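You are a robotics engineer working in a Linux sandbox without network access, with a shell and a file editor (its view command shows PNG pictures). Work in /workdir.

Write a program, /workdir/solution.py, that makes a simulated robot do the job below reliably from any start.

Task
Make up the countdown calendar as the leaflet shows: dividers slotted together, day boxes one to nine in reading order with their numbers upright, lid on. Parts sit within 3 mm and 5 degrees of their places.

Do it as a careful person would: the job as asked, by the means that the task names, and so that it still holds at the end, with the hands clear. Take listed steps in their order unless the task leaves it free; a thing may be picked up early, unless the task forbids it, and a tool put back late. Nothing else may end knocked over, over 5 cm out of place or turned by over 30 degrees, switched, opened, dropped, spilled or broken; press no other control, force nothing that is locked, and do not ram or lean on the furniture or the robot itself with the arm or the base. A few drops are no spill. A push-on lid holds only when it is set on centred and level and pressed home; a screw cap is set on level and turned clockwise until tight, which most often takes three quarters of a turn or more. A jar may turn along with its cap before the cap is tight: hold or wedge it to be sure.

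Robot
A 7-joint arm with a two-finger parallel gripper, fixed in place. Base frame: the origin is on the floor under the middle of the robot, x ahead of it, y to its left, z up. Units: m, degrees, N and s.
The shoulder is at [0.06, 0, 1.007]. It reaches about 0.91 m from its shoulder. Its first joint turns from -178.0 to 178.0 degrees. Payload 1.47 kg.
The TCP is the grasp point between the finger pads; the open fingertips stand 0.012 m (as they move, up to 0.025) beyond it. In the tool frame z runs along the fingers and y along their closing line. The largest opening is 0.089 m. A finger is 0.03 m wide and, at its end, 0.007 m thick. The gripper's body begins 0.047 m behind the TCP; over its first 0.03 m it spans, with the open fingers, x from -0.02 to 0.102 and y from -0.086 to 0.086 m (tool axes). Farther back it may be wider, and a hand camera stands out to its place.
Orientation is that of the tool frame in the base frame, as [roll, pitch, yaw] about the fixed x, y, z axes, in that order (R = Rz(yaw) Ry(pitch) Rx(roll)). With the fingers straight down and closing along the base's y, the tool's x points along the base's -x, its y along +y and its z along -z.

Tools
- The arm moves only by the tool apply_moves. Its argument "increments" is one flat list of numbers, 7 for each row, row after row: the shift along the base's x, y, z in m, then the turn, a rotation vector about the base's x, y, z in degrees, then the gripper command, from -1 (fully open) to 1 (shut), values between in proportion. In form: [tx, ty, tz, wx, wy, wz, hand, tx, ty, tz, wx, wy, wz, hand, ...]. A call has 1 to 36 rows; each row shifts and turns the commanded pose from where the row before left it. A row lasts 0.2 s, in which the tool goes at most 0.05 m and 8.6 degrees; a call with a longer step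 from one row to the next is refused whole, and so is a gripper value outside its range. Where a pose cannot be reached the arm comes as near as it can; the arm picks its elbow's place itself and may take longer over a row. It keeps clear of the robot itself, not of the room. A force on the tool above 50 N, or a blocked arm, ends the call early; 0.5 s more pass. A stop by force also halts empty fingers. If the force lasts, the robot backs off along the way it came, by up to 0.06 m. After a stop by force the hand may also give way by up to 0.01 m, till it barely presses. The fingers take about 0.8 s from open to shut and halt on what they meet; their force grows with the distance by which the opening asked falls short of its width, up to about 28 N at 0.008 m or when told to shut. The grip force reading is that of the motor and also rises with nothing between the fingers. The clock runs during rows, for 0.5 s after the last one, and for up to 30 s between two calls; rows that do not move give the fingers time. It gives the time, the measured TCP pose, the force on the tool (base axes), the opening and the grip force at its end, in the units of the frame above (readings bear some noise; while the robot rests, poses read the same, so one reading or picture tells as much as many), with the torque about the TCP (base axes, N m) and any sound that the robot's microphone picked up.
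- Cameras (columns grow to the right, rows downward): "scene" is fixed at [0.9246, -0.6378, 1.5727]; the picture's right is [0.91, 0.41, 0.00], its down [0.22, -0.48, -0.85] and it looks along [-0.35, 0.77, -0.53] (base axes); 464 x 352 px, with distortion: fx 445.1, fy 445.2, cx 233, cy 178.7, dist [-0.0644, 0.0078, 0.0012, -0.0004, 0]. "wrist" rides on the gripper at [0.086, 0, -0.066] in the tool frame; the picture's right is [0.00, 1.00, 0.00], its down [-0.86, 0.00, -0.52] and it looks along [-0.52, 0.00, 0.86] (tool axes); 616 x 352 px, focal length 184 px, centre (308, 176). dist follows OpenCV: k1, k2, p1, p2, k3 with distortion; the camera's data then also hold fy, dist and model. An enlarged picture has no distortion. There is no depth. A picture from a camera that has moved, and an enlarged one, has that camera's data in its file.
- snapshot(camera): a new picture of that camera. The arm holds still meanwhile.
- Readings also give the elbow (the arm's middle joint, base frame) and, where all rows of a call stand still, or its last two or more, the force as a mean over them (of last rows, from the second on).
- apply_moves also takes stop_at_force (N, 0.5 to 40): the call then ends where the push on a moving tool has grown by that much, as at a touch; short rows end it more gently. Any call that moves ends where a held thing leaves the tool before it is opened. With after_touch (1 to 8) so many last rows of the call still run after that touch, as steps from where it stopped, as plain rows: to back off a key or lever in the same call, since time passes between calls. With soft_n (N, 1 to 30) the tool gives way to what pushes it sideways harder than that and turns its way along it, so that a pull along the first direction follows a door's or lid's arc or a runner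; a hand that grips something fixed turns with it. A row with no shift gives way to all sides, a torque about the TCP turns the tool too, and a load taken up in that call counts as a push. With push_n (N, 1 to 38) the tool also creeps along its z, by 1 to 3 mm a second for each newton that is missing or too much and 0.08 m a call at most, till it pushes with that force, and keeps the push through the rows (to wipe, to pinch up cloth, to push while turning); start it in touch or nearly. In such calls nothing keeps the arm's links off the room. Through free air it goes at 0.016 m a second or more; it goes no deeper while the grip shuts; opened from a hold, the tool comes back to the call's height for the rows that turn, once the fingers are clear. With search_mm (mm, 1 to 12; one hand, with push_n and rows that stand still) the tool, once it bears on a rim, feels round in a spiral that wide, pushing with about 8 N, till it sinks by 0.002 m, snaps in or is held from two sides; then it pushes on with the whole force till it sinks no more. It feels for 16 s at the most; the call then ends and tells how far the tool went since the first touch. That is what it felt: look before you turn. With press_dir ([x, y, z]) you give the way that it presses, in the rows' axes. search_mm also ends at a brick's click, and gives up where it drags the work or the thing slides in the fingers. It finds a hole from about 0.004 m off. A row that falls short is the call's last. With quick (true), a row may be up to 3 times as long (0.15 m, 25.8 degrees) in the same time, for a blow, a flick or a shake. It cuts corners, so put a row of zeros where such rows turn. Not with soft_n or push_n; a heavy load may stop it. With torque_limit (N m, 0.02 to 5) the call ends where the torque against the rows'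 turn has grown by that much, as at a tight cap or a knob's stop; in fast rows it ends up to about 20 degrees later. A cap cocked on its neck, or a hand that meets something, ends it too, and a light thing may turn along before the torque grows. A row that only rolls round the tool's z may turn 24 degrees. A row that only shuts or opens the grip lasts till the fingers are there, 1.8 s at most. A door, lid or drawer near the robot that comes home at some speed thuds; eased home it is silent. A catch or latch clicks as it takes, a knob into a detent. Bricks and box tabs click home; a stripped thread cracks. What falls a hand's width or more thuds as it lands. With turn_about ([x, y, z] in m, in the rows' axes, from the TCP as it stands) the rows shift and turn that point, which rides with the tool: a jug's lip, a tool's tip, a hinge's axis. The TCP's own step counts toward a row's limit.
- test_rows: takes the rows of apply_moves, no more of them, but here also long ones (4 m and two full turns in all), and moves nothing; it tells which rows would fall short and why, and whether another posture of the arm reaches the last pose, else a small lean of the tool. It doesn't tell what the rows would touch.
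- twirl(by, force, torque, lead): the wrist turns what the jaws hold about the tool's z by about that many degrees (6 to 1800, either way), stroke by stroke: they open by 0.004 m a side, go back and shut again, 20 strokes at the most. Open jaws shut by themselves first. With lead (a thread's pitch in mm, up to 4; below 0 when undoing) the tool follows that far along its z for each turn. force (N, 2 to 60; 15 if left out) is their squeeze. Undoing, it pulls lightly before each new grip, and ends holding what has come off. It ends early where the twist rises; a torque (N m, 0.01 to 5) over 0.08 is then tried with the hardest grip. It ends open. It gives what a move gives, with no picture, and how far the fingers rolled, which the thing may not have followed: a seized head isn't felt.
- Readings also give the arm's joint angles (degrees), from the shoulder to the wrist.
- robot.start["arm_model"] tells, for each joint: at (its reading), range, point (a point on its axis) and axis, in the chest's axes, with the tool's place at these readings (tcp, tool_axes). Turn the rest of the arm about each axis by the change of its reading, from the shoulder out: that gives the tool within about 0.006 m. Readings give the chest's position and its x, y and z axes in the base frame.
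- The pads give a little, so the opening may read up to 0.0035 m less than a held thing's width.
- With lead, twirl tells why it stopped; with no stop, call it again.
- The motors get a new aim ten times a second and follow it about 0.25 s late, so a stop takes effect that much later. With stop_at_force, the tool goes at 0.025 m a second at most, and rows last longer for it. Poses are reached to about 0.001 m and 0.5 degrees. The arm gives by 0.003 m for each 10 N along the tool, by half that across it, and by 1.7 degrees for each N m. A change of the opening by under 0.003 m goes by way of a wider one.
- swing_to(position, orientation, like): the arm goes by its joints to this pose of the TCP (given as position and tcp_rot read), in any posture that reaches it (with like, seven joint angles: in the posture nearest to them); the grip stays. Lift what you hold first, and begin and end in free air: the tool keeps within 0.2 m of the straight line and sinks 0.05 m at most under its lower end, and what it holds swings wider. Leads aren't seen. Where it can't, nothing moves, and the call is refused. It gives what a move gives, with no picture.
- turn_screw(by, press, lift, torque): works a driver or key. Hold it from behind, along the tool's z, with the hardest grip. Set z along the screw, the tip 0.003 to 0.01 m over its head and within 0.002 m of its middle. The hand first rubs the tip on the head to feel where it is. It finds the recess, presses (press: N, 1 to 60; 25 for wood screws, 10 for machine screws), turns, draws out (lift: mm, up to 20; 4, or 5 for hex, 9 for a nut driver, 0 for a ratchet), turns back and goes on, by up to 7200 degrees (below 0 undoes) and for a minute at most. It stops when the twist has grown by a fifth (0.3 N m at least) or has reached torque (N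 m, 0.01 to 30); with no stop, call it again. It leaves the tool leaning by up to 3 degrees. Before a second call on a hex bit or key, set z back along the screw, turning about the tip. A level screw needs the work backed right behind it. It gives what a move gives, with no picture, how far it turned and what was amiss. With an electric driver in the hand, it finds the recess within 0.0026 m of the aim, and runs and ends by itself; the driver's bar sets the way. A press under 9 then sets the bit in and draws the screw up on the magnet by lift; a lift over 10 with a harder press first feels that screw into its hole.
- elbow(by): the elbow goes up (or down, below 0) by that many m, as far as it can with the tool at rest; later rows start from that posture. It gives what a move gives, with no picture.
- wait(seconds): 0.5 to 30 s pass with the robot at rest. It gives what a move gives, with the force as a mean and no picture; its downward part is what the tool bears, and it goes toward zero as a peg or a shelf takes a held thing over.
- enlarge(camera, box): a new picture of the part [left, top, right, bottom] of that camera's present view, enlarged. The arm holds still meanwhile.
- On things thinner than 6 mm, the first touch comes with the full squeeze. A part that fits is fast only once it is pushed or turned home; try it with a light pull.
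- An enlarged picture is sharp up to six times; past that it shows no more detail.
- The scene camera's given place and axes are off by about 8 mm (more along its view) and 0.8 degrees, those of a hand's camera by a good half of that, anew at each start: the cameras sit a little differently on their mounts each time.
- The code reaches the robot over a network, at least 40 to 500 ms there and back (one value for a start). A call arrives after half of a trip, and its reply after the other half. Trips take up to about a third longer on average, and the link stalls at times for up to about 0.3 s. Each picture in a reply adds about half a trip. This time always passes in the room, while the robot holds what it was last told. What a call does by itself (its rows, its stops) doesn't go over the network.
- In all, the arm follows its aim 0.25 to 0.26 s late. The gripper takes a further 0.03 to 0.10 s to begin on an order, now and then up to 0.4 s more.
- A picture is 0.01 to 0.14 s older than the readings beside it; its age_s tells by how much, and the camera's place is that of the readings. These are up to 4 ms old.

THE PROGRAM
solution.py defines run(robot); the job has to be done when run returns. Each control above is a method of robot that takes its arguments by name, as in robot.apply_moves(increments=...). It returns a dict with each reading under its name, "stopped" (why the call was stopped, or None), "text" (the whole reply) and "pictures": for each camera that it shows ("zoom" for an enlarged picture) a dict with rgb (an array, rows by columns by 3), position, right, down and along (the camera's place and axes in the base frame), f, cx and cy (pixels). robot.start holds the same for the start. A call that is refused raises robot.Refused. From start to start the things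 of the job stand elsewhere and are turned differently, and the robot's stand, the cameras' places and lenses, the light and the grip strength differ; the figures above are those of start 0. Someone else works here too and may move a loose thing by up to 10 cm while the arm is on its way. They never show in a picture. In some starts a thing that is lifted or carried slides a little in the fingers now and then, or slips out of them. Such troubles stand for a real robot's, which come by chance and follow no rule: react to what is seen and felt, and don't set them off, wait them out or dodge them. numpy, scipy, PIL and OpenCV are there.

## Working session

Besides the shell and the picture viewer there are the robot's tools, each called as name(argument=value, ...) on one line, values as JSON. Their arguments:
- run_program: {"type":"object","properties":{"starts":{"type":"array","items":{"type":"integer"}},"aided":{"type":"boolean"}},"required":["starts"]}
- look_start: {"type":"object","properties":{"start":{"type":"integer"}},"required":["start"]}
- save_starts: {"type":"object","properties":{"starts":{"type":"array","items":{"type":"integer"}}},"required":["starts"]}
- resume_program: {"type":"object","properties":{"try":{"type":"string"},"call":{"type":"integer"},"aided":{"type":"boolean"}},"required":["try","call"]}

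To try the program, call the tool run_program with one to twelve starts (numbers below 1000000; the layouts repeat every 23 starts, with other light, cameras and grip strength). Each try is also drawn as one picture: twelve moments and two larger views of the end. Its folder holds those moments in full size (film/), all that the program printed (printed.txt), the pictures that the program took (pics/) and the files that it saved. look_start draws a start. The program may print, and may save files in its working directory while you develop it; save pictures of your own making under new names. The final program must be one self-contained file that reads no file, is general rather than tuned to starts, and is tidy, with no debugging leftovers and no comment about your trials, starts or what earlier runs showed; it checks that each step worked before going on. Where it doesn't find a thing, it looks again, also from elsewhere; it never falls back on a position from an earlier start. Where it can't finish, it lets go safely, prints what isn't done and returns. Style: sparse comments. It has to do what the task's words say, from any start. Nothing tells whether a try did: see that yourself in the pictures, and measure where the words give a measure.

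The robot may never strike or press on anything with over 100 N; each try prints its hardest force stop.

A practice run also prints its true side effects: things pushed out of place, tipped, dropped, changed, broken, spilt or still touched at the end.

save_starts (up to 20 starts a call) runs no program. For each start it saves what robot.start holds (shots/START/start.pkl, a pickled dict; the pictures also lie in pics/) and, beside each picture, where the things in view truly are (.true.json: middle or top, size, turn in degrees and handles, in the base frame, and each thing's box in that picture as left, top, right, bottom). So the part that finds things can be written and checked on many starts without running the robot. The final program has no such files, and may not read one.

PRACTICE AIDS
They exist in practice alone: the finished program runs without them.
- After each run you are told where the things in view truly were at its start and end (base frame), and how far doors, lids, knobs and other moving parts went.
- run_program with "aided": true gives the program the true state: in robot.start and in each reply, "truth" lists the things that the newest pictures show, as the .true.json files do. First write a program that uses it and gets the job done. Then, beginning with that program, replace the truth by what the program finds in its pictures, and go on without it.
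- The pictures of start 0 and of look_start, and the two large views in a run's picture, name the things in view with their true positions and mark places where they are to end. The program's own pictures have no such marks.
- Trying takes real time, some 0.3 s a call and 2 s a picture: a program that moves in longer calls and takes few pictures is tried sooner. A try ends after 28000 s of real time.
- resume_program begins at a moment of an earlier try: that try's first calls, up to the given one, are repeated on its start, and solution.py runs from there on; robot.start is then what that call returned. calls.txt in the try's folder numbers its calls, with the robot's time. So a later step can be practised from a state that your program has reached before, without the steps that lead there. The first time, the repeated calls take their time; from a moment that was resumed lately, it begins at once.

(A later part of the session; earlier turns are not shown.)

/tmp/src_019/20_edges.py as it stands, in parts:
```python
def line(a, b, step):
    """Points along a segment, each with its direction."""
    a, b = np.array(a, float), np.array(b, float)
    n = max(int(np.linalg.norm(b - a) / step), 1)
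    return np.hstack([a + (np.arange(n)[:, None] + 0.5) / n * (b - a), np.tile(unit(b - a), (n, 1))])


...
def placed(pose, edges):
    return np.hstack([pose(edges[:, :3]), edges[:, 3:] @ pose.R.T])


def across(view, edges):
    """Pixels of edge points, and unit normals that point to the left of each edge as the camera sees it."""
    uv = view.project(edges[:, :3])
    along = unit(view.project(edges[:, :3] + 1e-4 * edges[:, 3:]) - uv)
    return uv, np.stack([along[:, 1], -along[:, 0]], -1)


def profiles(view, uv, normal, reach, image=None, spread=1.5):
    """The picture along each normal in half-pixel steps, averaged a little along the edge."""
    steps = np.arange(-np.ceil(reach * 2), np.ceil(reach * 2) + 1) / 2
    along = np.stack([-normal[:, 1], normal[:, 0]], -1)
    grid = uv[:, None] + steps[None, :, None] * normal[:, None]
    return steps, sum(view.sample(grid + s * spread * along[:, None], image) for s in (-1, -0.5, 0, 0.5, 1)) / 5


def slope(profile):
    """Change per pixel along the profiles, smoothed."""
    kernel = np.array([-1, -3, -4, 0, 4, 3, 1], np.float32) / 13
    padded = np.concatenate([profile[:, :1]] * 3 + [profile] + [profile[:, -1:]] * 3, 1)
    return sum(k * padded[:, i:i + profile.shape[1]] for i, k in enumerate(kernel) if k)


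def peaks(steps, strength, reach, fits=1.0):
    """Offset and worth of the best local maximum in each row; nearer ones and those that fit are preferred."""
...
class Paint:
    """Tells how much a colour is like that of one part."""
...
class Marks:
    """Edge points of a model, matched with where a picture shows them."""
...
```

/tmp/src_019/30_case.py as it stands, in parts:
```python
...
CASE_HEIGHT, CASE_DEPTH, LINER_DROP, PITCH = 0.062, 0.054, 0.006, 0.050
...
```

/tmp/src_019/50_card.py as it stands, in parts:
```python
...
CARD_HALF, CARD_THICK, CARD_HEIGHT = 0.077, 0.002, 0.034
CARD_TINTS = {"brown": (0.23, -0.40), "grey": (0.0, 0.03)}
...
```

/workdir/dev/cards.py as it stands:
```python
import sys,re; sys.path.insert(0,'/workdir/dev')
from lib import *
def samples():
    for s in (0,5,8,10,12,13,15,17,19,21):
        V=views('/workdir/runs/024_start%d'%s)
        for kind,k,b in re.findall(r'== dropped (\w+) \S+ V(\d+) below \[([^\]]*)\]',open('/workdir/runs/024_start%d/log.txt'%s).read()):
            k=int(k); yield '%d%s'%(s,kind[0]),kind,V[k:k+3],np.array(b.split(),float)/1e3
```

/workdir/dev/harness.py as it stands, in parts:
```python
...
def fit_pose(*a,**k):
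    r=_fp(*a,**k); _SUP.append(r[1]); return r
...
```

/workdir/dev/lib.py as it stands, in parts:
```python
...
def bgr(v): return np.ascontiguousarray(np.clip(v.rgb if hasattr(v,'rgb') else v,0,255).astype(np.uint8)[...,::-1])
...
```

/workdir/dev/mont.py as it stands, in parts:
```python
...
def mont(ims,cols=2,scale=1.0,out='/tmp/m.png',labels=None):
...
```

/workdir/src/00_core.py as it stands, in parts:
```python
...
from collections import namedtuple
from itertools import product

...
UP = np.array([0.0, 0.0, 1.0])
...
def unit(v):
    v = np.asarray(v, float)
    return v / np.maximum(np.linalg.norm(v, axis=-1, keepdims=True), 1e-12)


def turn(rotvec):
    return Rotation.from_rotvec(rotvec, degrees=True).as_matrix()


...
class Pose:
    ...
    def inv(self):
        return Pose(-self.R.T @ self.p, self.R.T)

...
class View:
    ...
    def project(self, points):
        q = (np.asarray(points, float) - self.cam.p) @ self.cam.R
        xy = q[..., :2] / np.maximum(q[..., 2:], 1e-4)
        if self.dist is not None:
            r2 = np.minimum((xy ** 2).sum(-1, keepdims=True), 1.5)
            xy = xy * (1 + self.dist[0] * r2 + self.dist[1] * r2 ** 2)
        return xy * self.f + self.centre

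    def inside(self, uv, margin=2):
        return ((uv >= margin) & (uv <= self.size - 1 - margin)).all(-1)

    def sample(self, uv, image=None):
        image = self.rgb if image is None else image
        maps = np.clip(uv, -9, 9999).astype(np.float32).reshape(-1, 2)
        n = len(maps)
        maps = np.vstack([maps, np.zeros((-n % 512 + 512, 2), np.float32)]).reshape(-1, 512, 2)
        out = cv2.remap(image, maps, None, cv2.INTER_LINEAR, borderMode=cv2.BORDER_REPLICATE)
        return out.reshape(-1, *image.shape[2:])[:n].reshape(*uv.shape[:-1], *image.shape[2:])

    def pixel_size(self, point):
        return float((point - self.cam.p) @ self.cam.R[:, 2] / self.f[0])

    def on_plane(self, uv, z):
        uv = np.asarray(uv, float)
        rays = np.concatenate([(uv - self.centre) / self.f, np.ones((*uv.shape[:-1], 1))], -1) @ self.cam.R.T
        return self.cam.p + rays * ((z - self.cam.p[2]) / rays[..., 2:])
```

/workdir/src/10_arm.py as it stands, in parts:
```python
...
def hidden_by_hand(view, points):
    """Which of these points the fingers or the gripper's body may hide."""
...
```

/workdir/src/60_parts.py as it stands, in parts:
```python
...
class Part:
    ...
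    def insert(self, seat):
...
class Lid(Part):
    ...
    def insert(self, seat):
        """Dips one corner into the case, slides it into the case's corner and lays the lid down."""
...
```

View /tmp/m.png

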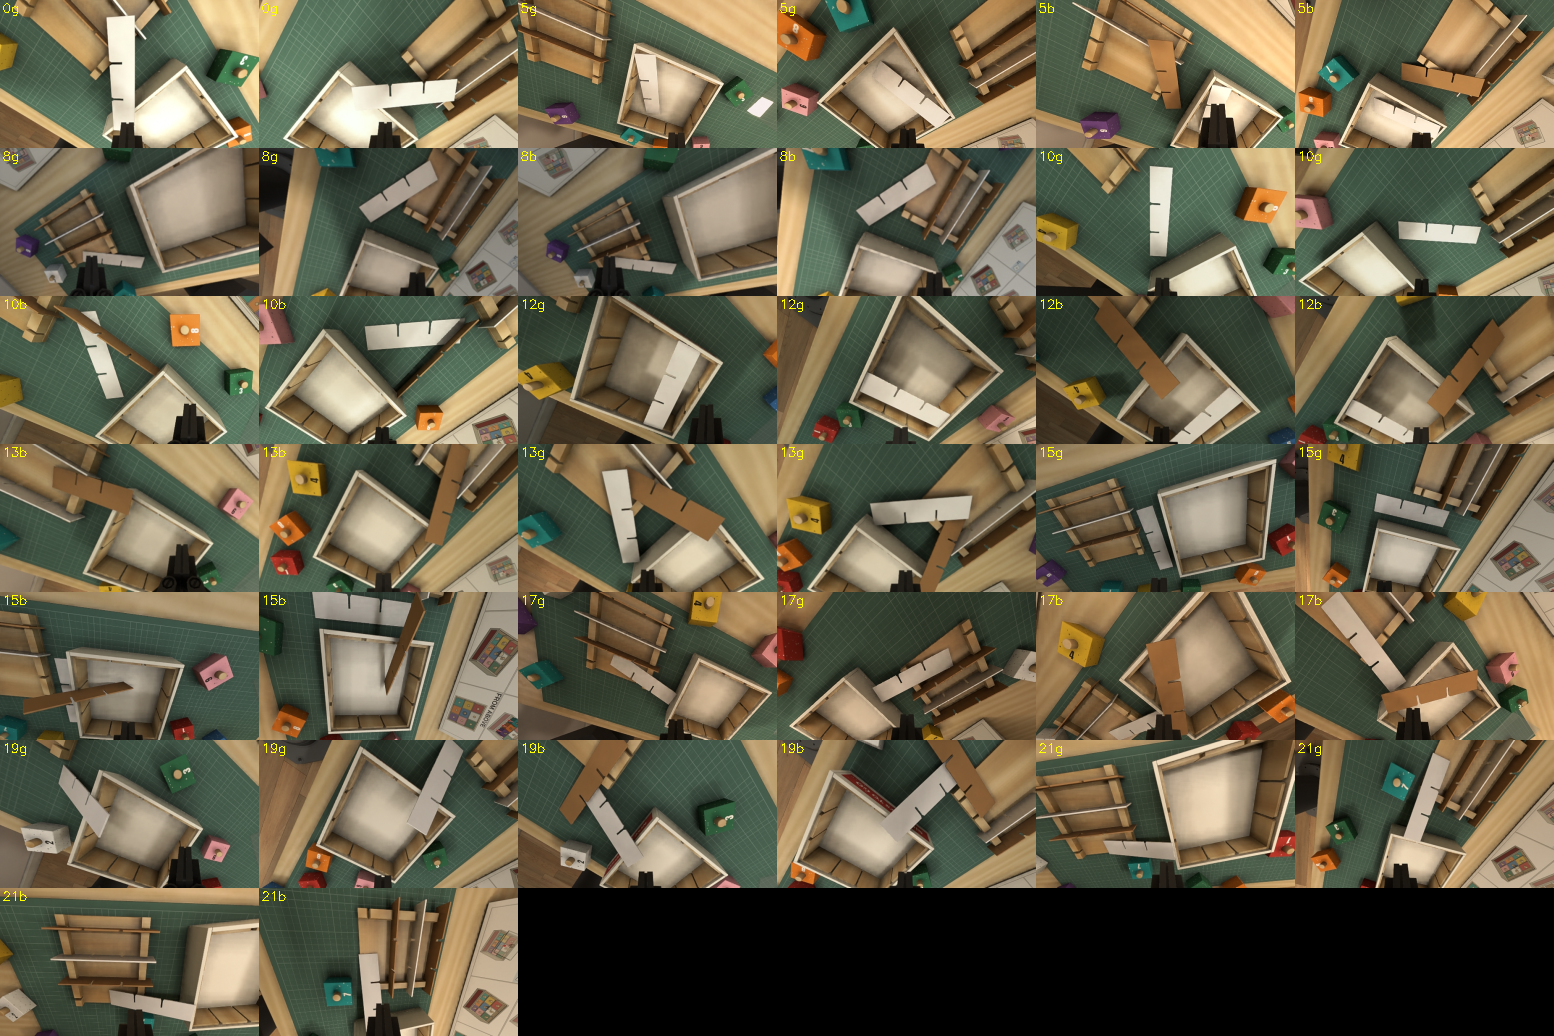

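```bash
cd /workdir && cat > src/52_loose.py <<'E'


# A loose divider is described by a frame in its middle, with x along it and y across its thickness.
CARD_MIDDLE = Pose(-CARD_HEIGHT / 2 * UP)


def straight_edges(view, paint, near):
    """Long straight edges with the paint on one side: the rays to the two ends of each."""
    found = cv2.createLineSegmentDetector().detect((16 * np.sqrt(view.rgb[..., 0])).astype(np.uint8))[0]
    ends = np.zeros((0, 2, 2)) if found is None else found.reshape(-1, 2, 2)
    ends = ends[np.linalg.norm(ends[:, 1] - ends[:, 0], axis=1) * view.pixel_size(near) > 0.025]
    beside = 2.5 * unit(ends[:, 1] - ends[:, 0])[:, ::-1] * [1, -1]
    points = np.linspace(ends[:, 0], ends[:, 1], 9)
    like = np.maximum(*(paint(view.sample(points + s * beside)).mean(0) for s in (1, -1)))
    return unit(view.on_plane(ends[like > 0.4], near[2] - 0.1) - view.cam.p)


def lines_in_space(views, paint, near):
    """The middles and directions of the lines on which the straight edges of two pictures could lie."""
    middles, directions = [], []
    for (a, rays_a), (b, rays_b) in combinations([(view.cam.p, straight_edges(view, paint, near)) for view in views], 2):
        rays_a, rays_b = rays_a[:, None], rays_b[None]
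        plane_a, plane_b = (unit(np.cross(rays[..., :1, :], rays[..., 1:, :])) for rays in (rays_a, rays_b))
        crossing = np.cross(plane_a, plane_b)
        ends_a = a + rays_a * ((plane_b @ (b - a)) / (rays_a * plane_b).sum(-1))[..., None]
        ends_b = b + rays_b * ((plane_a @ (a - b)) / (rays_b * plane_a).sum(-1))[..., None]
        along_a, along_b = ((ends * unit(crossing)).sum(-1) for ends in (ends_a, ends_b))
        low, high = np.maximum(along_a.min(-1), along_b.min(-1)), np.minimum(along_a.max(-1), along_b.max(-1))
        direction = unit(crossing[..., 0, :])
        middle = ends_a[..., 0, :] + ((low + high) / 2 - along_a[..., 0])[..., None] * direction
        ok = (high - low > 0.02) & (np.linalg.norm(crossing[..., 0, :], axis=-1) > 0.1)
        ok &= (np.abs(middle - near) < [0.17, 0.17, 0.09]).all(-1)
        middles.append(middle[ok])
        directions.append(direction[ok])
    return np.vstack(middles), np.vstack(directions)


def card_judge(views, paint):
    """A function that rates many plates at once: sharp edges all round, and even paint within."""
    layers = []
    for view in views:
        image = cv2.GaussianBlur(np.sqrt(view.rgb + 10), (0, 0), 1)
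        dx, dy = (cv2.Sobel(image, -1, *order) / 8 for order in ((1, 0), (0, 1)))
        layers.append(np.dstack([(dx * dx).sum(-1), (dx * dy).sum(-1), (dy * dy).sum(-1), paint(view.rgb)]))

    def judge(middles, along, up, reach, with_ends):
        def at(x, z):
            return middles[:, None] + x[:, None] * along[:, None] + z[:, None] * up[:, None]

        x, z = (np.ravel(g) for g in np.meshgrid(np.linspace(-reach, reach, 12), [-CARD_HEIGHT / 2, CARD_HEIGHT / 2]))
        sides = [(at(x, z), along)]
        if with_ends:
            sides.append((at(np.repeat([-CARD_HALF, CARD_HALF], 4), np.tile(np.linspace(-0.012, 0.012, 4), 2)), up))
        total = 0.0
        for view, layer in zip(views, layers):
            xx, _, yy, like = view.sample(view.project(at(x, 0.4 * z)), layer).T
            even = (like / (1 + (xx + yy) / 0.02)).mean(0)
            for (points, way), weight in zip(sides, (1, 0.5)):
                uv = view.project(points)
                u, v = unit(view.project(points + 1e-3 * way[:, None]) - uv).T
                xx, xy, yy, _ = view.sample(uv, layer).T
                sharp = np.sqrt(np.maximum(xx * v * v - 2 * xy * u * v + yy * u * u, 0))
                skew = np.sqrt(np.maximum(xx * u * u + 2 * xy * u * v + yy * v * v, 0))
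                total = total + weight * even * (np.tanh((sharp - 2 * skew).clip(0) / 0.3) * view.inside(uv).T).mean(0)
        return total / len(views)

    return judge


def plate_marks(view, plate, reach, paint):
    eye = plate.inv()(view.cam.p)
    rim = np.array([[-1, 0, -1], [1, 0, -1], [1, 0, 1], [-1, 0, 1]]) * [CARD_HALF, 0, CARD_HEIGHT / 2]
    rim = rim[::-1] if eye[1] > 0 else rim
    model = np.vstack([line(rim[i - 1], rim[i], 0.004 if i % 2 else 0.0015)[1:-1] for i in range(4)])
    outward = np.cross(model[:, 3:], [0, -np.sign(eye[1]), 0])
    model[:, 1] = -np.sign(eye[1] * ((eye - model[:, :3]) * outward).sum(1)) * CARD_THICK / 2
    edges = placed(plate, model)
    uv, normal = across(view, edges)
    pixels = max(reach / view.pixel_size(plate.p), 1.2)
    steps, profile = profiles(view, uv, normal, pixels + 3)
    contrast = np.linalg.norm(slope(profile), axis=-1) / np.sqrt(profile.mean(-1) + 20)
    like = np.pad(paint(profile), ((0, 0), (0, 4)), mode="edge")[:, 4:]
    offset, height = peaks(steps, np.sqrt(contrast), pixels, like)
    ok = view.inside(uv, 3) & ~hidden_by_hand(view, edges[:, :3])
    return Marks(view, model[ok, :3], (uv + offset[:, None] * normal)[ok], normal[ok], np.clip(height[ok] / 0.6, 0, 1))


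def slot_signs(views, plate):
    """How plainly two slots cut into the plate's upper edge."""
    x, z = np.meshgrid([-PITCH / 2, PITCH / 2], np.linspace(0.004, 0.012, 5))
    signs = []
    for view in views:
        left, *middle, right = (view.sample(view.project(plate(np.stack([x + dx, 0 * x, z], -1))))
                                for dx in (-0.005, -0.001, 0, 0.001, 0.005))
        apart = np.max([np.minimum(*(np.linalg.norm(m - beside, axis=-1) for beside in (left, right))) for m in middle], 0)
        signs.append(np.tanh(apart / np.sqrt(left.mean(-1) + 20) / 2).mean(0))
    return float(np.sort(signs, 0)[-2:].mean(0).min())


def find_loose_cards(views, kind, white, near):
    """Dividers in any attitude near a point, from pictures taken from several sides; the surest first."""
    paint = Paint(white + CARD_TINTS[kind], 0.22)
    judge = card_judge(views, paint)
    middles, along = lines_in_space(views, paint, near)
    if not len(middles):
        return []
    level = unit(np.cross(along, UP))
    angles = np.radians(np.arange(0, 360, 4))[:, None, None]
    ups = np.cos(angles) * level + np.sin(angles) * np.cross(along, level)
    scores = np.array([judge(middles + CARD_HEIGHT / 2 * up, along, up, 0.03, False) for up in ups])
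    best = np.argsort(-scores.max(0))[:120]
    along, up = along[best], ups[scores.argmax(0)[best], best]
    middles = middles[best] + CARD_HEIGHT / 2 * up + np.arange(-0.066, 0.067, 0.0015)[:, None, None] * along
    scores = np.array([judge(middle, along, up, 0.071, True) for middle in middles])
    starts, found = [], []
    for i in np.argsort(-scores.max(0)):
        plate = Pose(middles[scores[:, i].argmax(), i], np.column_stack([along[i], np.cross(up[i], along[i]), up[i]]))
        if len(starts) < 12 and all(np.linalg.norm(plate.p - start.p) > 0.004 for start in starts):
            starts.append(plate)
    for start in starts:
        plate, support = fit_pose(lambda pose, reach: [plate_marks(view, pose, reach, paint) for view in views], start,
                                  (0.003, 0.002, 0.0012, 0.001), (3, 3, 3, 3, 3, 3))
        plate = max((plate, plate @ Pose(R=turn([180, 0, 0]))), key=lambda pose: slot_signs(views, pose))
        slots = slot_signs(views, plate)
        if kind == "grey":
            plate = plate @ Pose(R=turn([180, 0, 0]))
        found.append((support, slots, plate @ CARD_MIDDLE.inv()))
    return sorted(found, key=lambda f: -f[0] - f[1])
E
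sed -i 's/from itertools import product/from itertools import combinations, product/' src/00_core.py
cat > dev/t_loose.py <<'E'
import sys,time; sys.path.insert(0,'dev')
from cards import *
ims=[];lab=[]
for n,kind,V,b in samples():
    if len(sys.argv)>1 and n not in sys.argv[1:]: continue
    t0=time.time(); white=V[0].info['white']
    F=find_loose_cards(V,kind,white,b+0.06*UP)
    T=[t for v in V for t in v.truth if t['name']=='divider']
    out=[]
    for sup,sl,p in F[:4]:
        c=(p@CARD_MIDDLE).p; t=min(T,key=lambda t:np.linalg.norm(t['centre']-c))
        out.append('%.2f %.2f e%.1f t%.0f/%d'%(sup,sl,np.linalg.norm(t['centre']-c)*1e3,p.tilt,t['tilt']))
    print(n,len(lines_in_space(V,Paint(white+CARD_TINTS[kind],0.22),b+0.06*UP)[0]),'%.1fs'%(time.time()-t0),' | '.join(out),flush=True)
    for v in V:
        im=bgr(v)
        for (sup,sl,p),col in zip(F[:2][::-1],((255,0,0),(0,0,255))):
            cv2.polylines(im,[v.project(p([[-.077,0,0],[.077,0,0],[.077,0,-.034],[-.077,0,-.034]])).round().astype(np.int32)],True,col,1)
        ims.append(im); lab.append(n)
mont(ims,3,0.75,labels=lab)
E
python3 dev/t_loose.py
```

```text
0g 455 3.4s 0.60 1.00 e2.9 t83/81 | 0.41 0.38 e50.9 t78/81 | 0.49 0.20 e36.2 t11/81 | 0.44 0.23 e21.1 t31/81
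5g 407 4.8s 0.74 1.00 e1.8 t92/90 | 0.62 1.00 e3.5 t100/90 | 0.59 0.55 e97.9 t161/90 | 0.67 0.44 e96.6 t19/90
5b 340 4.8s 0.79 1.00 e2.4 t85/87 | 0.33 0.47 e33.8 t139/87 | 0.41 0.36 e20.0 t52/3 | 0.42 0.34 e29.3 t90/0
8g 642 6.2s 0.60 1.00 e3.0 t94/86 | 0.54 0.52 e132.3 t90/86 | 0.42 0.33 e135.2 t107/86 | 0.50 0.21 e175.7 t90/86
8b 202 3.4s 0.64 0.76 e1.2 t3/0 | 0.50 0.84 e3.5 t4/0 | 0.57 0.74 e1.2 t3/0 | 0.50 0.70 e2.6 t4/0
10g 268 3.1s 0.73 1.00 e3.0 t86/90 | 0.56 0.28 e91.2 t150/90 | 0.59 0.23 e94.2 t8/90 | 0.67 0.16 e91.7 t24/90
10b 267 4.6s 0.55 0.99 e0.4 t14/7 | 0.55 0.98 e188.8 t166/90 | 0.60 0.90 e242.2 t18/7 | 0.49 1.00 e6.2 t9/7
12g 543 6.3s 0.76 1.00 e2.5 t91/90 | 0.55 0.57 e18.9 t32/90 | 0.51 0.44 e41.3 t104/90 | 0.47 0.34 e27.2 t100/90
12b 123 4.2s 0.66 1.00 e1.2 t91/91 | 0.44 0.42 e17.3 t137/91 | 0.48 0.24 e55.2 t105/91 | 0.42 0.29 e65.5 t86/91
13b 205 5.1s 0.59 0.99 e0.4 t95/97 | 0.49 0.99 e179.8 t23/97 | 0.55 0.86 e180.3 t169/97 | 0.32 0.24 e46.0 t68/4
13g 229 5.0s 0.69 1.00 e3.5 t85/90 | 0.38 0.47 e28.3 t152/90 | 0.43 0.35 e86.1 t144/90 | 0.38 0.37 e45.7 t44/90
15g 727 7.3s 0.63 1.00 e7.5 t73/90 | 0.59 1.00 e2.7 t90/90 | 0.53 0.98 e19.7 t177/90 | 0.50 0.79 e13.3 t62/90
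15b 382 5.3s 0.53 0.92 e76.8 t21/36 | 0.51 0.93 e129.6 t34/36 | 0.52 0.85 e134.6 t18/36 | 0.59 0.57 e1.2 t36/36
17g 287 4.6s 0.74 1.00 e2.8 t85/88 | 0.58 1.00 e0.9 t81/88 | 0.64 0.51 e83.4 t17/88 | 0.34 0.69 e15.9 t98/88
17b 227 4.4s 0.78 1.00 e2.5 t91/90 | 0.51 0.52 e79.6 t18/90 | 0.48 0.54 e78.6 t0/90 | 0.47 0.53 e22.7 t29/90
19g 425 5.5s 0.69 0.98 e3.3 t90/90 | 0.48 0.74 e1.9 t98/90 | 0.39 0.45 e21.2 t87/90 | 0.36 0.43 e124.8 t120/90
19b 132 3.9s 0.74 0.99 e0.9 t73/66 | 0.55 1.00 e166.6 t16/96 | 0.50 0.33 e178.7 t89/96 | 0.67 0.16 e57.8 t90/66
21g 542 6.1s 0.66 1.00 e2.2 t93/92 | 0.53 0.48 e20.1 t130/92 | 0.50 0.37 e24.4 t130/92 | 0.38 0.38 e201.6 t157/92
21b 405 5.2s 0.43 0.32 e22.4 t106/0 | 0.41 0.26 e22.1 t107/0 | 0.38 0.23 e21.3 t108/0 | 0.41 0.20 e17.7 t59/0
```

```bash
cd /workdir; wc -l src/*.py dev/*.py; cat src/00_core.py src/10_arm.py
```

```text
   128 src/00_core.py
   235 src/10_arm.py
   174 src/20_edges.py
   127 src/30_case.py
   212 src/40_box.py
   120 src/50_card.py
   128 src/52_loose.py
    96 src/55_lid.py
   338 src/60_parts.py
   447 src/70_job.py
    42 dev/ba.py
     7 dev/cards.py
    19 dev/collect1.py
    44 dev/collect2.py
   101 dev/exp1.py
    12 dev/fine.py
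    24 dev/geo.py
   111 dev/harness.py
    29 dev/lib.py
    14 dev/mont.py
    25 dev/stats.py
    27 dev/t_box.py
    33 dev/t_case.py
    15 dev/t_lid.py
    19 dev/t_loose.py
    30 dev/t_plan.py
    18 dev/t_rack.py
    21 dev/t_rack2.py
    13 dev/t_slides.py
    18 dev/t_tumble.py
    36 dev/x_drop.py
    39 dev/x_tumble.py
  2702 total
"""Countdown calendar: slot the dividers into the case, fill it with the day boxes, put the lid on."""
from collections import namedtuple
from itertools import combinations, product

import cv2
import numpy as np
from scipy.spatial.transform import Rotation

UP = np.array([0.0, 0.0, 1.0])
DOWN = np.diag([-1.0, 1.0, -1.0])


class Trouble(Exception):
    pass


def unit(v):
    v = np.asarray(v, float)
    return v / np.maximum(np.linalg.norm(v, axis=-1, keepdims=True), 1e-12)


def turn(rotvec):
    return Rotation.from_rotvec(rotvec, degrees=True).as_matrix()


def rotvec(R):
    return Rotation.from_matrix(R).as_rotvec(degrees=True)


def rz(angle):
    return turn([0, 0, angle])


def wrap(angle, period=360.0):
    return (angle + period / 2) % period - period / 2


def heading(v):
    return np.degrees(np.arctan2(v[1], v[0]))


def flat(v):
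    return np.array([v[0], v[1], 0.0])


def lean_of(axis):
    """The rotation vector that takes the vertical to this axis."""
    side = np.cross(UP, axis)
    return unit(side) * np.degrees(np.arctan2(np.linalg.norm(side), axis[2]))


class Pose:
    def __init__(self, p=(0, 0, 0), R=np.eye(3)):
        self.p, self.R = np.array(p, float), np.array(R, float)

    def __call__(self, points):
        return np.asarray(points, float) @ self.R.T + self.p

    def __matmul__(self, other):
        return Pose(self(other.p), self.R @ other.R)

    def inv(self):
        return Pose(-self.R.T @ self.p, self.R.T)

    def moved(self, shift=(0, 0, 0), spin=(0, 0, 0)):
        return Pose(self.p + shift, turn(spin) @ self.R)

    def raised(self, height):
        return Pose(self.p + height * UP, self.R)

    @property
    def tilt(self):
        return np.degrees(np.arccos(np.clip(self.R[2, 2], -1, 1)))

    @property
    def yaw(self):
        return heading((turn(-lean_of(self.R[:, 2])) @ self.R)[:, 0])


def hand_pose(p, yaw, lean=(0, 0, 0)):
    """Fingers down, the camera looking along yaw, then the whole hand leant over."""
    return Pose(p, turn(lean) @ rz(yaw) @ DOWN)


def hand_angles(pose):
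    lean = lean_of(-pose.R[:, 2])
    return heading((turn(-lean) @ pose.R @ DOWN)[:, 0]), lean


class View:
    """A picture and the pose of the camera that took it."""

    def __init__(self, picture, tool=None):
        self.rgb = np.asarray(picture["rgb"]).astype(np.float32)
        self.size = np.array(self.rgb.shape[1::-1])
        self.f = np.array([picture["f"], picture.get("fy", picture["f"])])
        self.centre = np.array([picture["cx"], picture["cy"]]) - 0.5
        self.dist = picture.get("dist")
        axes = np.column_stack([picture[k] for k in ("right", "down", "along")])
        self.told = Pose(picture["position"], Rotation.from_matrix(axes).as_matrix())
        self.cam, self.tool = self.told, tool

    def project(self, points):
        q = (np.asarray(points, float) - self.cam.p) @ self.cam.R
        xy = q[..., :2] / np.maximum(q[..., 2:], 1e-4)
        if self.dist is not None:
            r2 = np.minimum((xy ** 2).sum(-1, keepdims=True), 1.5)
            xy = xy * (1 + self.dist[0] * r2 + self.dist[1] * r2 ** 2)
        return xy * self.f + self.centre

    def inside(self, uv, margin=2):
        return ((uv >= margin) & (uv <= self.size - 1 - margin)).all(-1)

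    def sample(self, uv, image=None):
        image = self.rgb if image is None else image
        maps = np.clip(uv, -9, 9999).astype(np.float32).reshape(-1, 2)
        n = len(maps)
        maps = np.vstack([maps, np.zeros((-n % 512 + 512, 2), np.float32)]).reshape(-1, 512, 2)
        out = cv2.remap(image, maps, None, cv2.INTER_LINEAR, borderMode=cv2.BORDER_REPLICATE)
        return out.reshape(-1, *image.shape[2:])[:n].reshape(*uv.shape[:-1], *image.shape[2:])

    def pixel_size(self, point):
        return float((point - self.cam.p) @ self.cam.R[:, 2] / self.f[0])

    def on_plane(self, uv, z):
        uv = np.asarray(uv, float)
        rays = np.concatenate([(uv - self.centre) / self.f, np.ones((*uv.shape[:-1], 1))], -1) @ self.cam.R.T
        return self.cam.p + rays * ((z - self.cam.p[2]) / rays[..., 2:])


FULL_OPENING = 0.089
SHUT = 1.0


def grip_for(opening):
    return float(np.clip(1 - 2 * opening / FULL_OPENING, -1, 1))


def fingertip(opening):
    """How far the fingertips stand beyond the TCP."""
    return 0.0255 - 0.0135 * (opening / FULL_OPENING) ** 2.2


def hand_blocks(opening):
    """One half of the gripper as blocks in the tool frame: fingertip, finger, linkage and body."""
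    half, tip = opening / 2, fingertip(opening)
    return np.array([((-0.015, half, tip - 0.034), (0.015, half + 0.007, tip)),
                     ((-0.015, half, tip - 0.060), (0.015, half + 0.014, tip - 0.018)),
                     ((-0.017, 0.0, -0.08), (0.017, half + 0.028, tip - 0.041)),
                     ((-0.023, 0.0, -0.15), (0.023, 0.088, -0.041))])


def hand_points(opening):
    """Points all over the gripper and its camera, in the tool frame."""
    housings = [((0.0, 0.0, -0.10), (0.104, 0.05, -0.047)), ((-0.055, 0.0, -0.25), (0.055, 0.055, -0.085))]
    points = []
    for (low, high), n in zip([*hand_blocks(opening), *housings], (5, 4, 4, 4, 4, 3)):
        points.append(np.stack(np.meshgrid(*np.linspace(low, high, n).T), -1).reshape(-1, 3))
    points = np.vstack(points)
    return np.vstack([points, points * [1, -1, 1]])


HAND = hand_points(0.02)


def hidden_by_hand(view, points):
    """Which of these points the fingers or the gripper's body may hide."""
    eye = view.tool.inv()(view.cam.p)
    rays = view.tool.inv()(points) - eye
    rays = np.where(np.abs(rays) < 1e-9, 1e-9, rays)
    hidden = np.zeros(len(rays), bool)
    for block in hand_blocks(view.opening) + np.outer([-1, 1], [0.002, 0.0013, 0.001]):
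        for side in (1, -1):
            t = (block * [1, side, 1] - eye)[:, None] / rays
            enter, leave = t.min(0).max(1), t.max(0).min(1)
            hidden |= (enter < leave) & (enter < 1) & (leave > 0)
    return hidden


def step(a, b):
    """The shift and the turn from one pose to another."""
    return np.r_[b.p - a.p, rotvec(b.R @ a.R.T)]


def pairs(items):
    return zip(items, items[1:])


class Arm:
    """Keeps the commanded pose and turns pose goals into rows."""
    UPPER_ARM, FOREARM, FOREARM_SKEW, WRIST_BACK, WRIST_SIDE = 0.2977, 0.3511, 0.2225, 0.247, 0.076
    STRETCH, ROLL_LIMIT = 0.641, 158.0
    FELL_SHORT = "the arm fell short"

    def __init__(self, robot):
        self.robot = robot
        model = robot.start["arm_model"]
        self.shoulder = np.array(robot.start["chest position"]) + model["point"][1]
        self.take(robot.start)
        self.aim = self.pose
        self.grip = grip_for(self.opening)
        told = View(robot.start["pictures"]["wrist"]).told
        self.told_mount = self.pose.inv() @ told
        self.mount = self.told_mount
        self.wide = robot.start["pictures"]["wrist"]
        self.trespass = lambda pose: 0.0

    def take(self, reading):
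        self.reading = reading
        self.pose = Pose(reading["position"], Rotation.from_euler("xyz", reading["tcp_rot"], degrees=True).as_matrix())
        self.opening = reading["opening"]
        self.stopped = reading["stopped"]
        return reading

    def posture(self, pose):
        """With the elbow up: the distance from shoulder to wrist, the wrist's bend and the last joint's angle."""
        z = pose.R[:, 2]
        flange = pose.p - self.WRIST_BACK * z - self.shoulder
        forearm = unit(flat(flange)) - 0.5 * UP
        for _ in range(4):
            side = unit(forearm - (forearm @ z) * z)
            wrist = flange - self.WRIST_SIDE * side
            stretch = np.linalg.norm(wrist)
            cosine = (self.FOREARM ** 2 + stretch ** 2 - self.UPPER_ARM ** 2) / (2 * self.FOREARM * stretch)
            pitch = np.arcsin(wrist[2] / stretch) - np.arccos(min(cosine, 1)) - self.FOREARM_SKEW
            forearm = unit(flat(wrist)) * np.cos(pitch) + UP * np.sin(pitch)
        return stretch, np.degrees(np.arccos(forearm @ z)), -heading(pose.R.T @ side)

    def roll(self, pose):
        return self.posture(pose)[2]

    @property
    def present_roll(self):
        joint = self.reading["joint angles"][6]
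        return joint + wrap(self.roll(self.aim) - joint)

    def reaches(self, pose, roll_limit=ROLL_LIMIT):
        stretch, bend, roll = self.posture(pose)
        return 0.21 <= stretch <= self.STRETCH and bend >= 22 and abs(roll) <= roll_limit

    def outward(self, point):
        return unit(flat(point - self.shoulder))

    def viewpoint(self, points, eyes, lowest):
        """A pose within reach that shows all the points from one of the eyes, each given with its cost."""
        middle = points.mean(0)
        out, now = self.outward(middle), self.present_roll
        options = []
        for roll in range(-150, 151, 30):
            for lean in (-15, 0, 12, 24, 36, 48):
                R = hand_pose(middle, heading(out) - 180 - roll, -lean * np.cross(UP, out)).R
                for cost, eye in eyes:
                    askew = np.degrees(np.arccos(unit(middle - eye) @ R @ unit([-0.25, 0, 1])))
                    cost = cost + 0.4 * askew + 0.3 * abs(lean) + 0.04 * abs(roll - now)
                    options.append((cost, Pose(eye - R @ self.mount.p, R)))
        frame = View(self.wide)
        frame.opening = self.opening
        for _, pose in sorted(options, key=lambda option: option[0]):
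            frame.tool, frame.cam = pose, pose @ self.mount
            if pose.p[2] >= lowest and self.reaches(pose) and frame.inside(frame.project(points), 4).all():
                if not hidden_by_hand(frame, points).any() and not self.trespass(pose):
                    return pose
        return None

    def path_to(self, goal, speed, spin):
        """Poses from the aim to the goal, bowed to stay within reach and turning the way that the last joint allows."""
        (yaw, lean), (last_yaw, last_lean) = hand_angles(self.aim), hand_angles(goal)
        start, end = self.aim.p - self.shoulder, goal.p - self.shoulder
        swing = wrap(heading(end) - heading(start))
        rough = swing - (self.roll(goal) - self.present_roll) if abs(self.roll(goal)) < self.ROLL_LIMIT + 10 else 0
        change = rough + wrap(last_yaw - yaw - rough)
        # A lean that is the same at both ends turns with the hand, so that what it holds stays level.
        carry = change if np.linalg.norm(rz(change) @ lean - last_lean) < 6 else swing

        def poses(steps, bulge):
            path = []
            for t in np.arange(steps + 1) / steps:
                p = start + t * (end - start) + bulge * np.sin(np.pi * t) * unit(unit(flat(start)) + unit(flat(end)))
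                ahead = wrap(heading(p) - heading(start) - t * swing)
                path.append(hand_pose(self.shoulder + p, yaw + t * change + ahead,
                                      rz(t * carry + ahead) @ (lean + t * (rz(-carry) @ last_lean - lean))))
            return path

        def faults(bulge):
            return sum(100 * self.trespass(pose) + (not self.reaches(pose, 180)) for pose in poses(12, bulge))

        far = np.linalg.norm(flat(end - start)) > 0.05 or abs(change) > 20
        bulge = min((0, -0.03, 0.03, -0.06, 0.06, -0.1, 0.1, -0.15, 0.15, 0.22, 0.3), key=faults) if far else 0
        longest = np.linalg.norm([step(a, b).reshape(2, 3) for a, b in pairs(poses(12, bulge))], axis=2).max(0)
        rows = 12 * max(longest / [speed, spin])
        return poses(max(int(np.ceil(rows)), 1), bulge)

    def move(self, goal=None, speed=0.045, spin=8.0, grip=None, rest=0, **options):
        """Returns False if the move was stopped or fell short."""
        if grip is not None:
            self.grip = grip
        poses = [self.aim] if goal is None else self.path_to(goal, speed, spin)
        poses += [poses[-1]] * rest
        rows = [[*step(a, b), self.grip] for a, b in pairs(poses)]
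        for i in range(0, len(rows), 36):
            self.take(self.robot.apply_moves(increments=np.ravel(rows[i:i + 36]).tolist(), **options))
            self.aim = poses[min(i + 36, len(rows))]
            if not self.stopped and not self.is_at(self.aim, 0.012, 4):
                self.stopped = self.FELL_SHORT
            if self.stopped:
                self.aim = self.pose
                return False
        return True

    def is_at(self, goal, distance, angle):
        error = step(self.pose, goal)
        return np.linalg.norm(error[:3]) < distance and np.linalg.norm(error[3:]) < angle

    def swing(self, goal):
        """Goes to the goal by the joints, and arrives with the elbow up."""
        like = [heading(goal.p - self.shoulder), 0, 0, 105, 0, 75, self.roll(goal)]
        angles = Rotation.from_matrix(goal.R).as_euler("xyz", degrees=True)
        self.take(self.robot.swing_to(position=goal.p.tolist(), orientation=angles.tolist(), like=list(map(float, like))))
        self.aim = self.pose

    def raise_elbow(self):
        wrist = self.pose.p - self.WRIST_BACK * self.pose.R[:, 2]
        if abs((self.reading["elbow"] - self.shoulder) @ np.cross(UP, self.outward(wrist))) > 0.07:
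            self.take(self.robot.elbow(by=0.3))

    def settle(self, goal, tolerance=0.0007, **options):
        """Goes to the goal, then takes out what the readings show to be left."""
        arrived = self.move(goal, rest=1, **options)
        for _ in range(2):
            error, askew = self.pose.p - goal.p, rotvec(self.pose.R @ goal.R.T)
            if not arrived or (np.abs(error).max() < tolerance and np.abs(askew).max() < 0.35):
                break
            self.aim = goal.moved(0.75 * error, 0.75 * askew)
            arrived = self.move(goal, rest=1, **options)
        return arrived

    def torque(self):
        return np.mean([self.take(self.robot.wait(seconds=0.5))["ft_torque"] for _ in range(3)], 0)

    def set_grip(self, grip):
        self.move(grip=grip, rest=1)

    def view(self, picture):
        view = View(picture)
        view.tool = Pose(self.pose.p, view.told.R @ self.told_mount.R.T)
        view.cam = view.tool @ self.mount
        view.opening = self.opening
        return view

    def look(self, points=None, margin=6):
        """A picture of the hand camera, enlarged round the points if there are any."""
        if points is not None:
            frame = View(self.wide)
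            frame.cam = self.pose @ self.mount
            uv = frame.project(points)
            low, high = np.clip(uv.min(0) - margin, 0, frame.size), np.clip(uv.max(0) + margin, 0, frame.size)
            scale = max(((high - low) / frame.size).max(), 1 / 6)
            if scale < 0.85:
                half = frame.size * scale / 2
                middle = np.clip((low + high) / 2, half, frame.size - half)
                box = [int(round(x)) for x in (*(middle - half), *(middle + half))]
                return self.view(self.robot.enlarge(camera="wrist", box=box)["pictures"]["zoom"])
        return self.view(self.robot.snapshot(camera="wrist")["pictures"]["wrist"])
```

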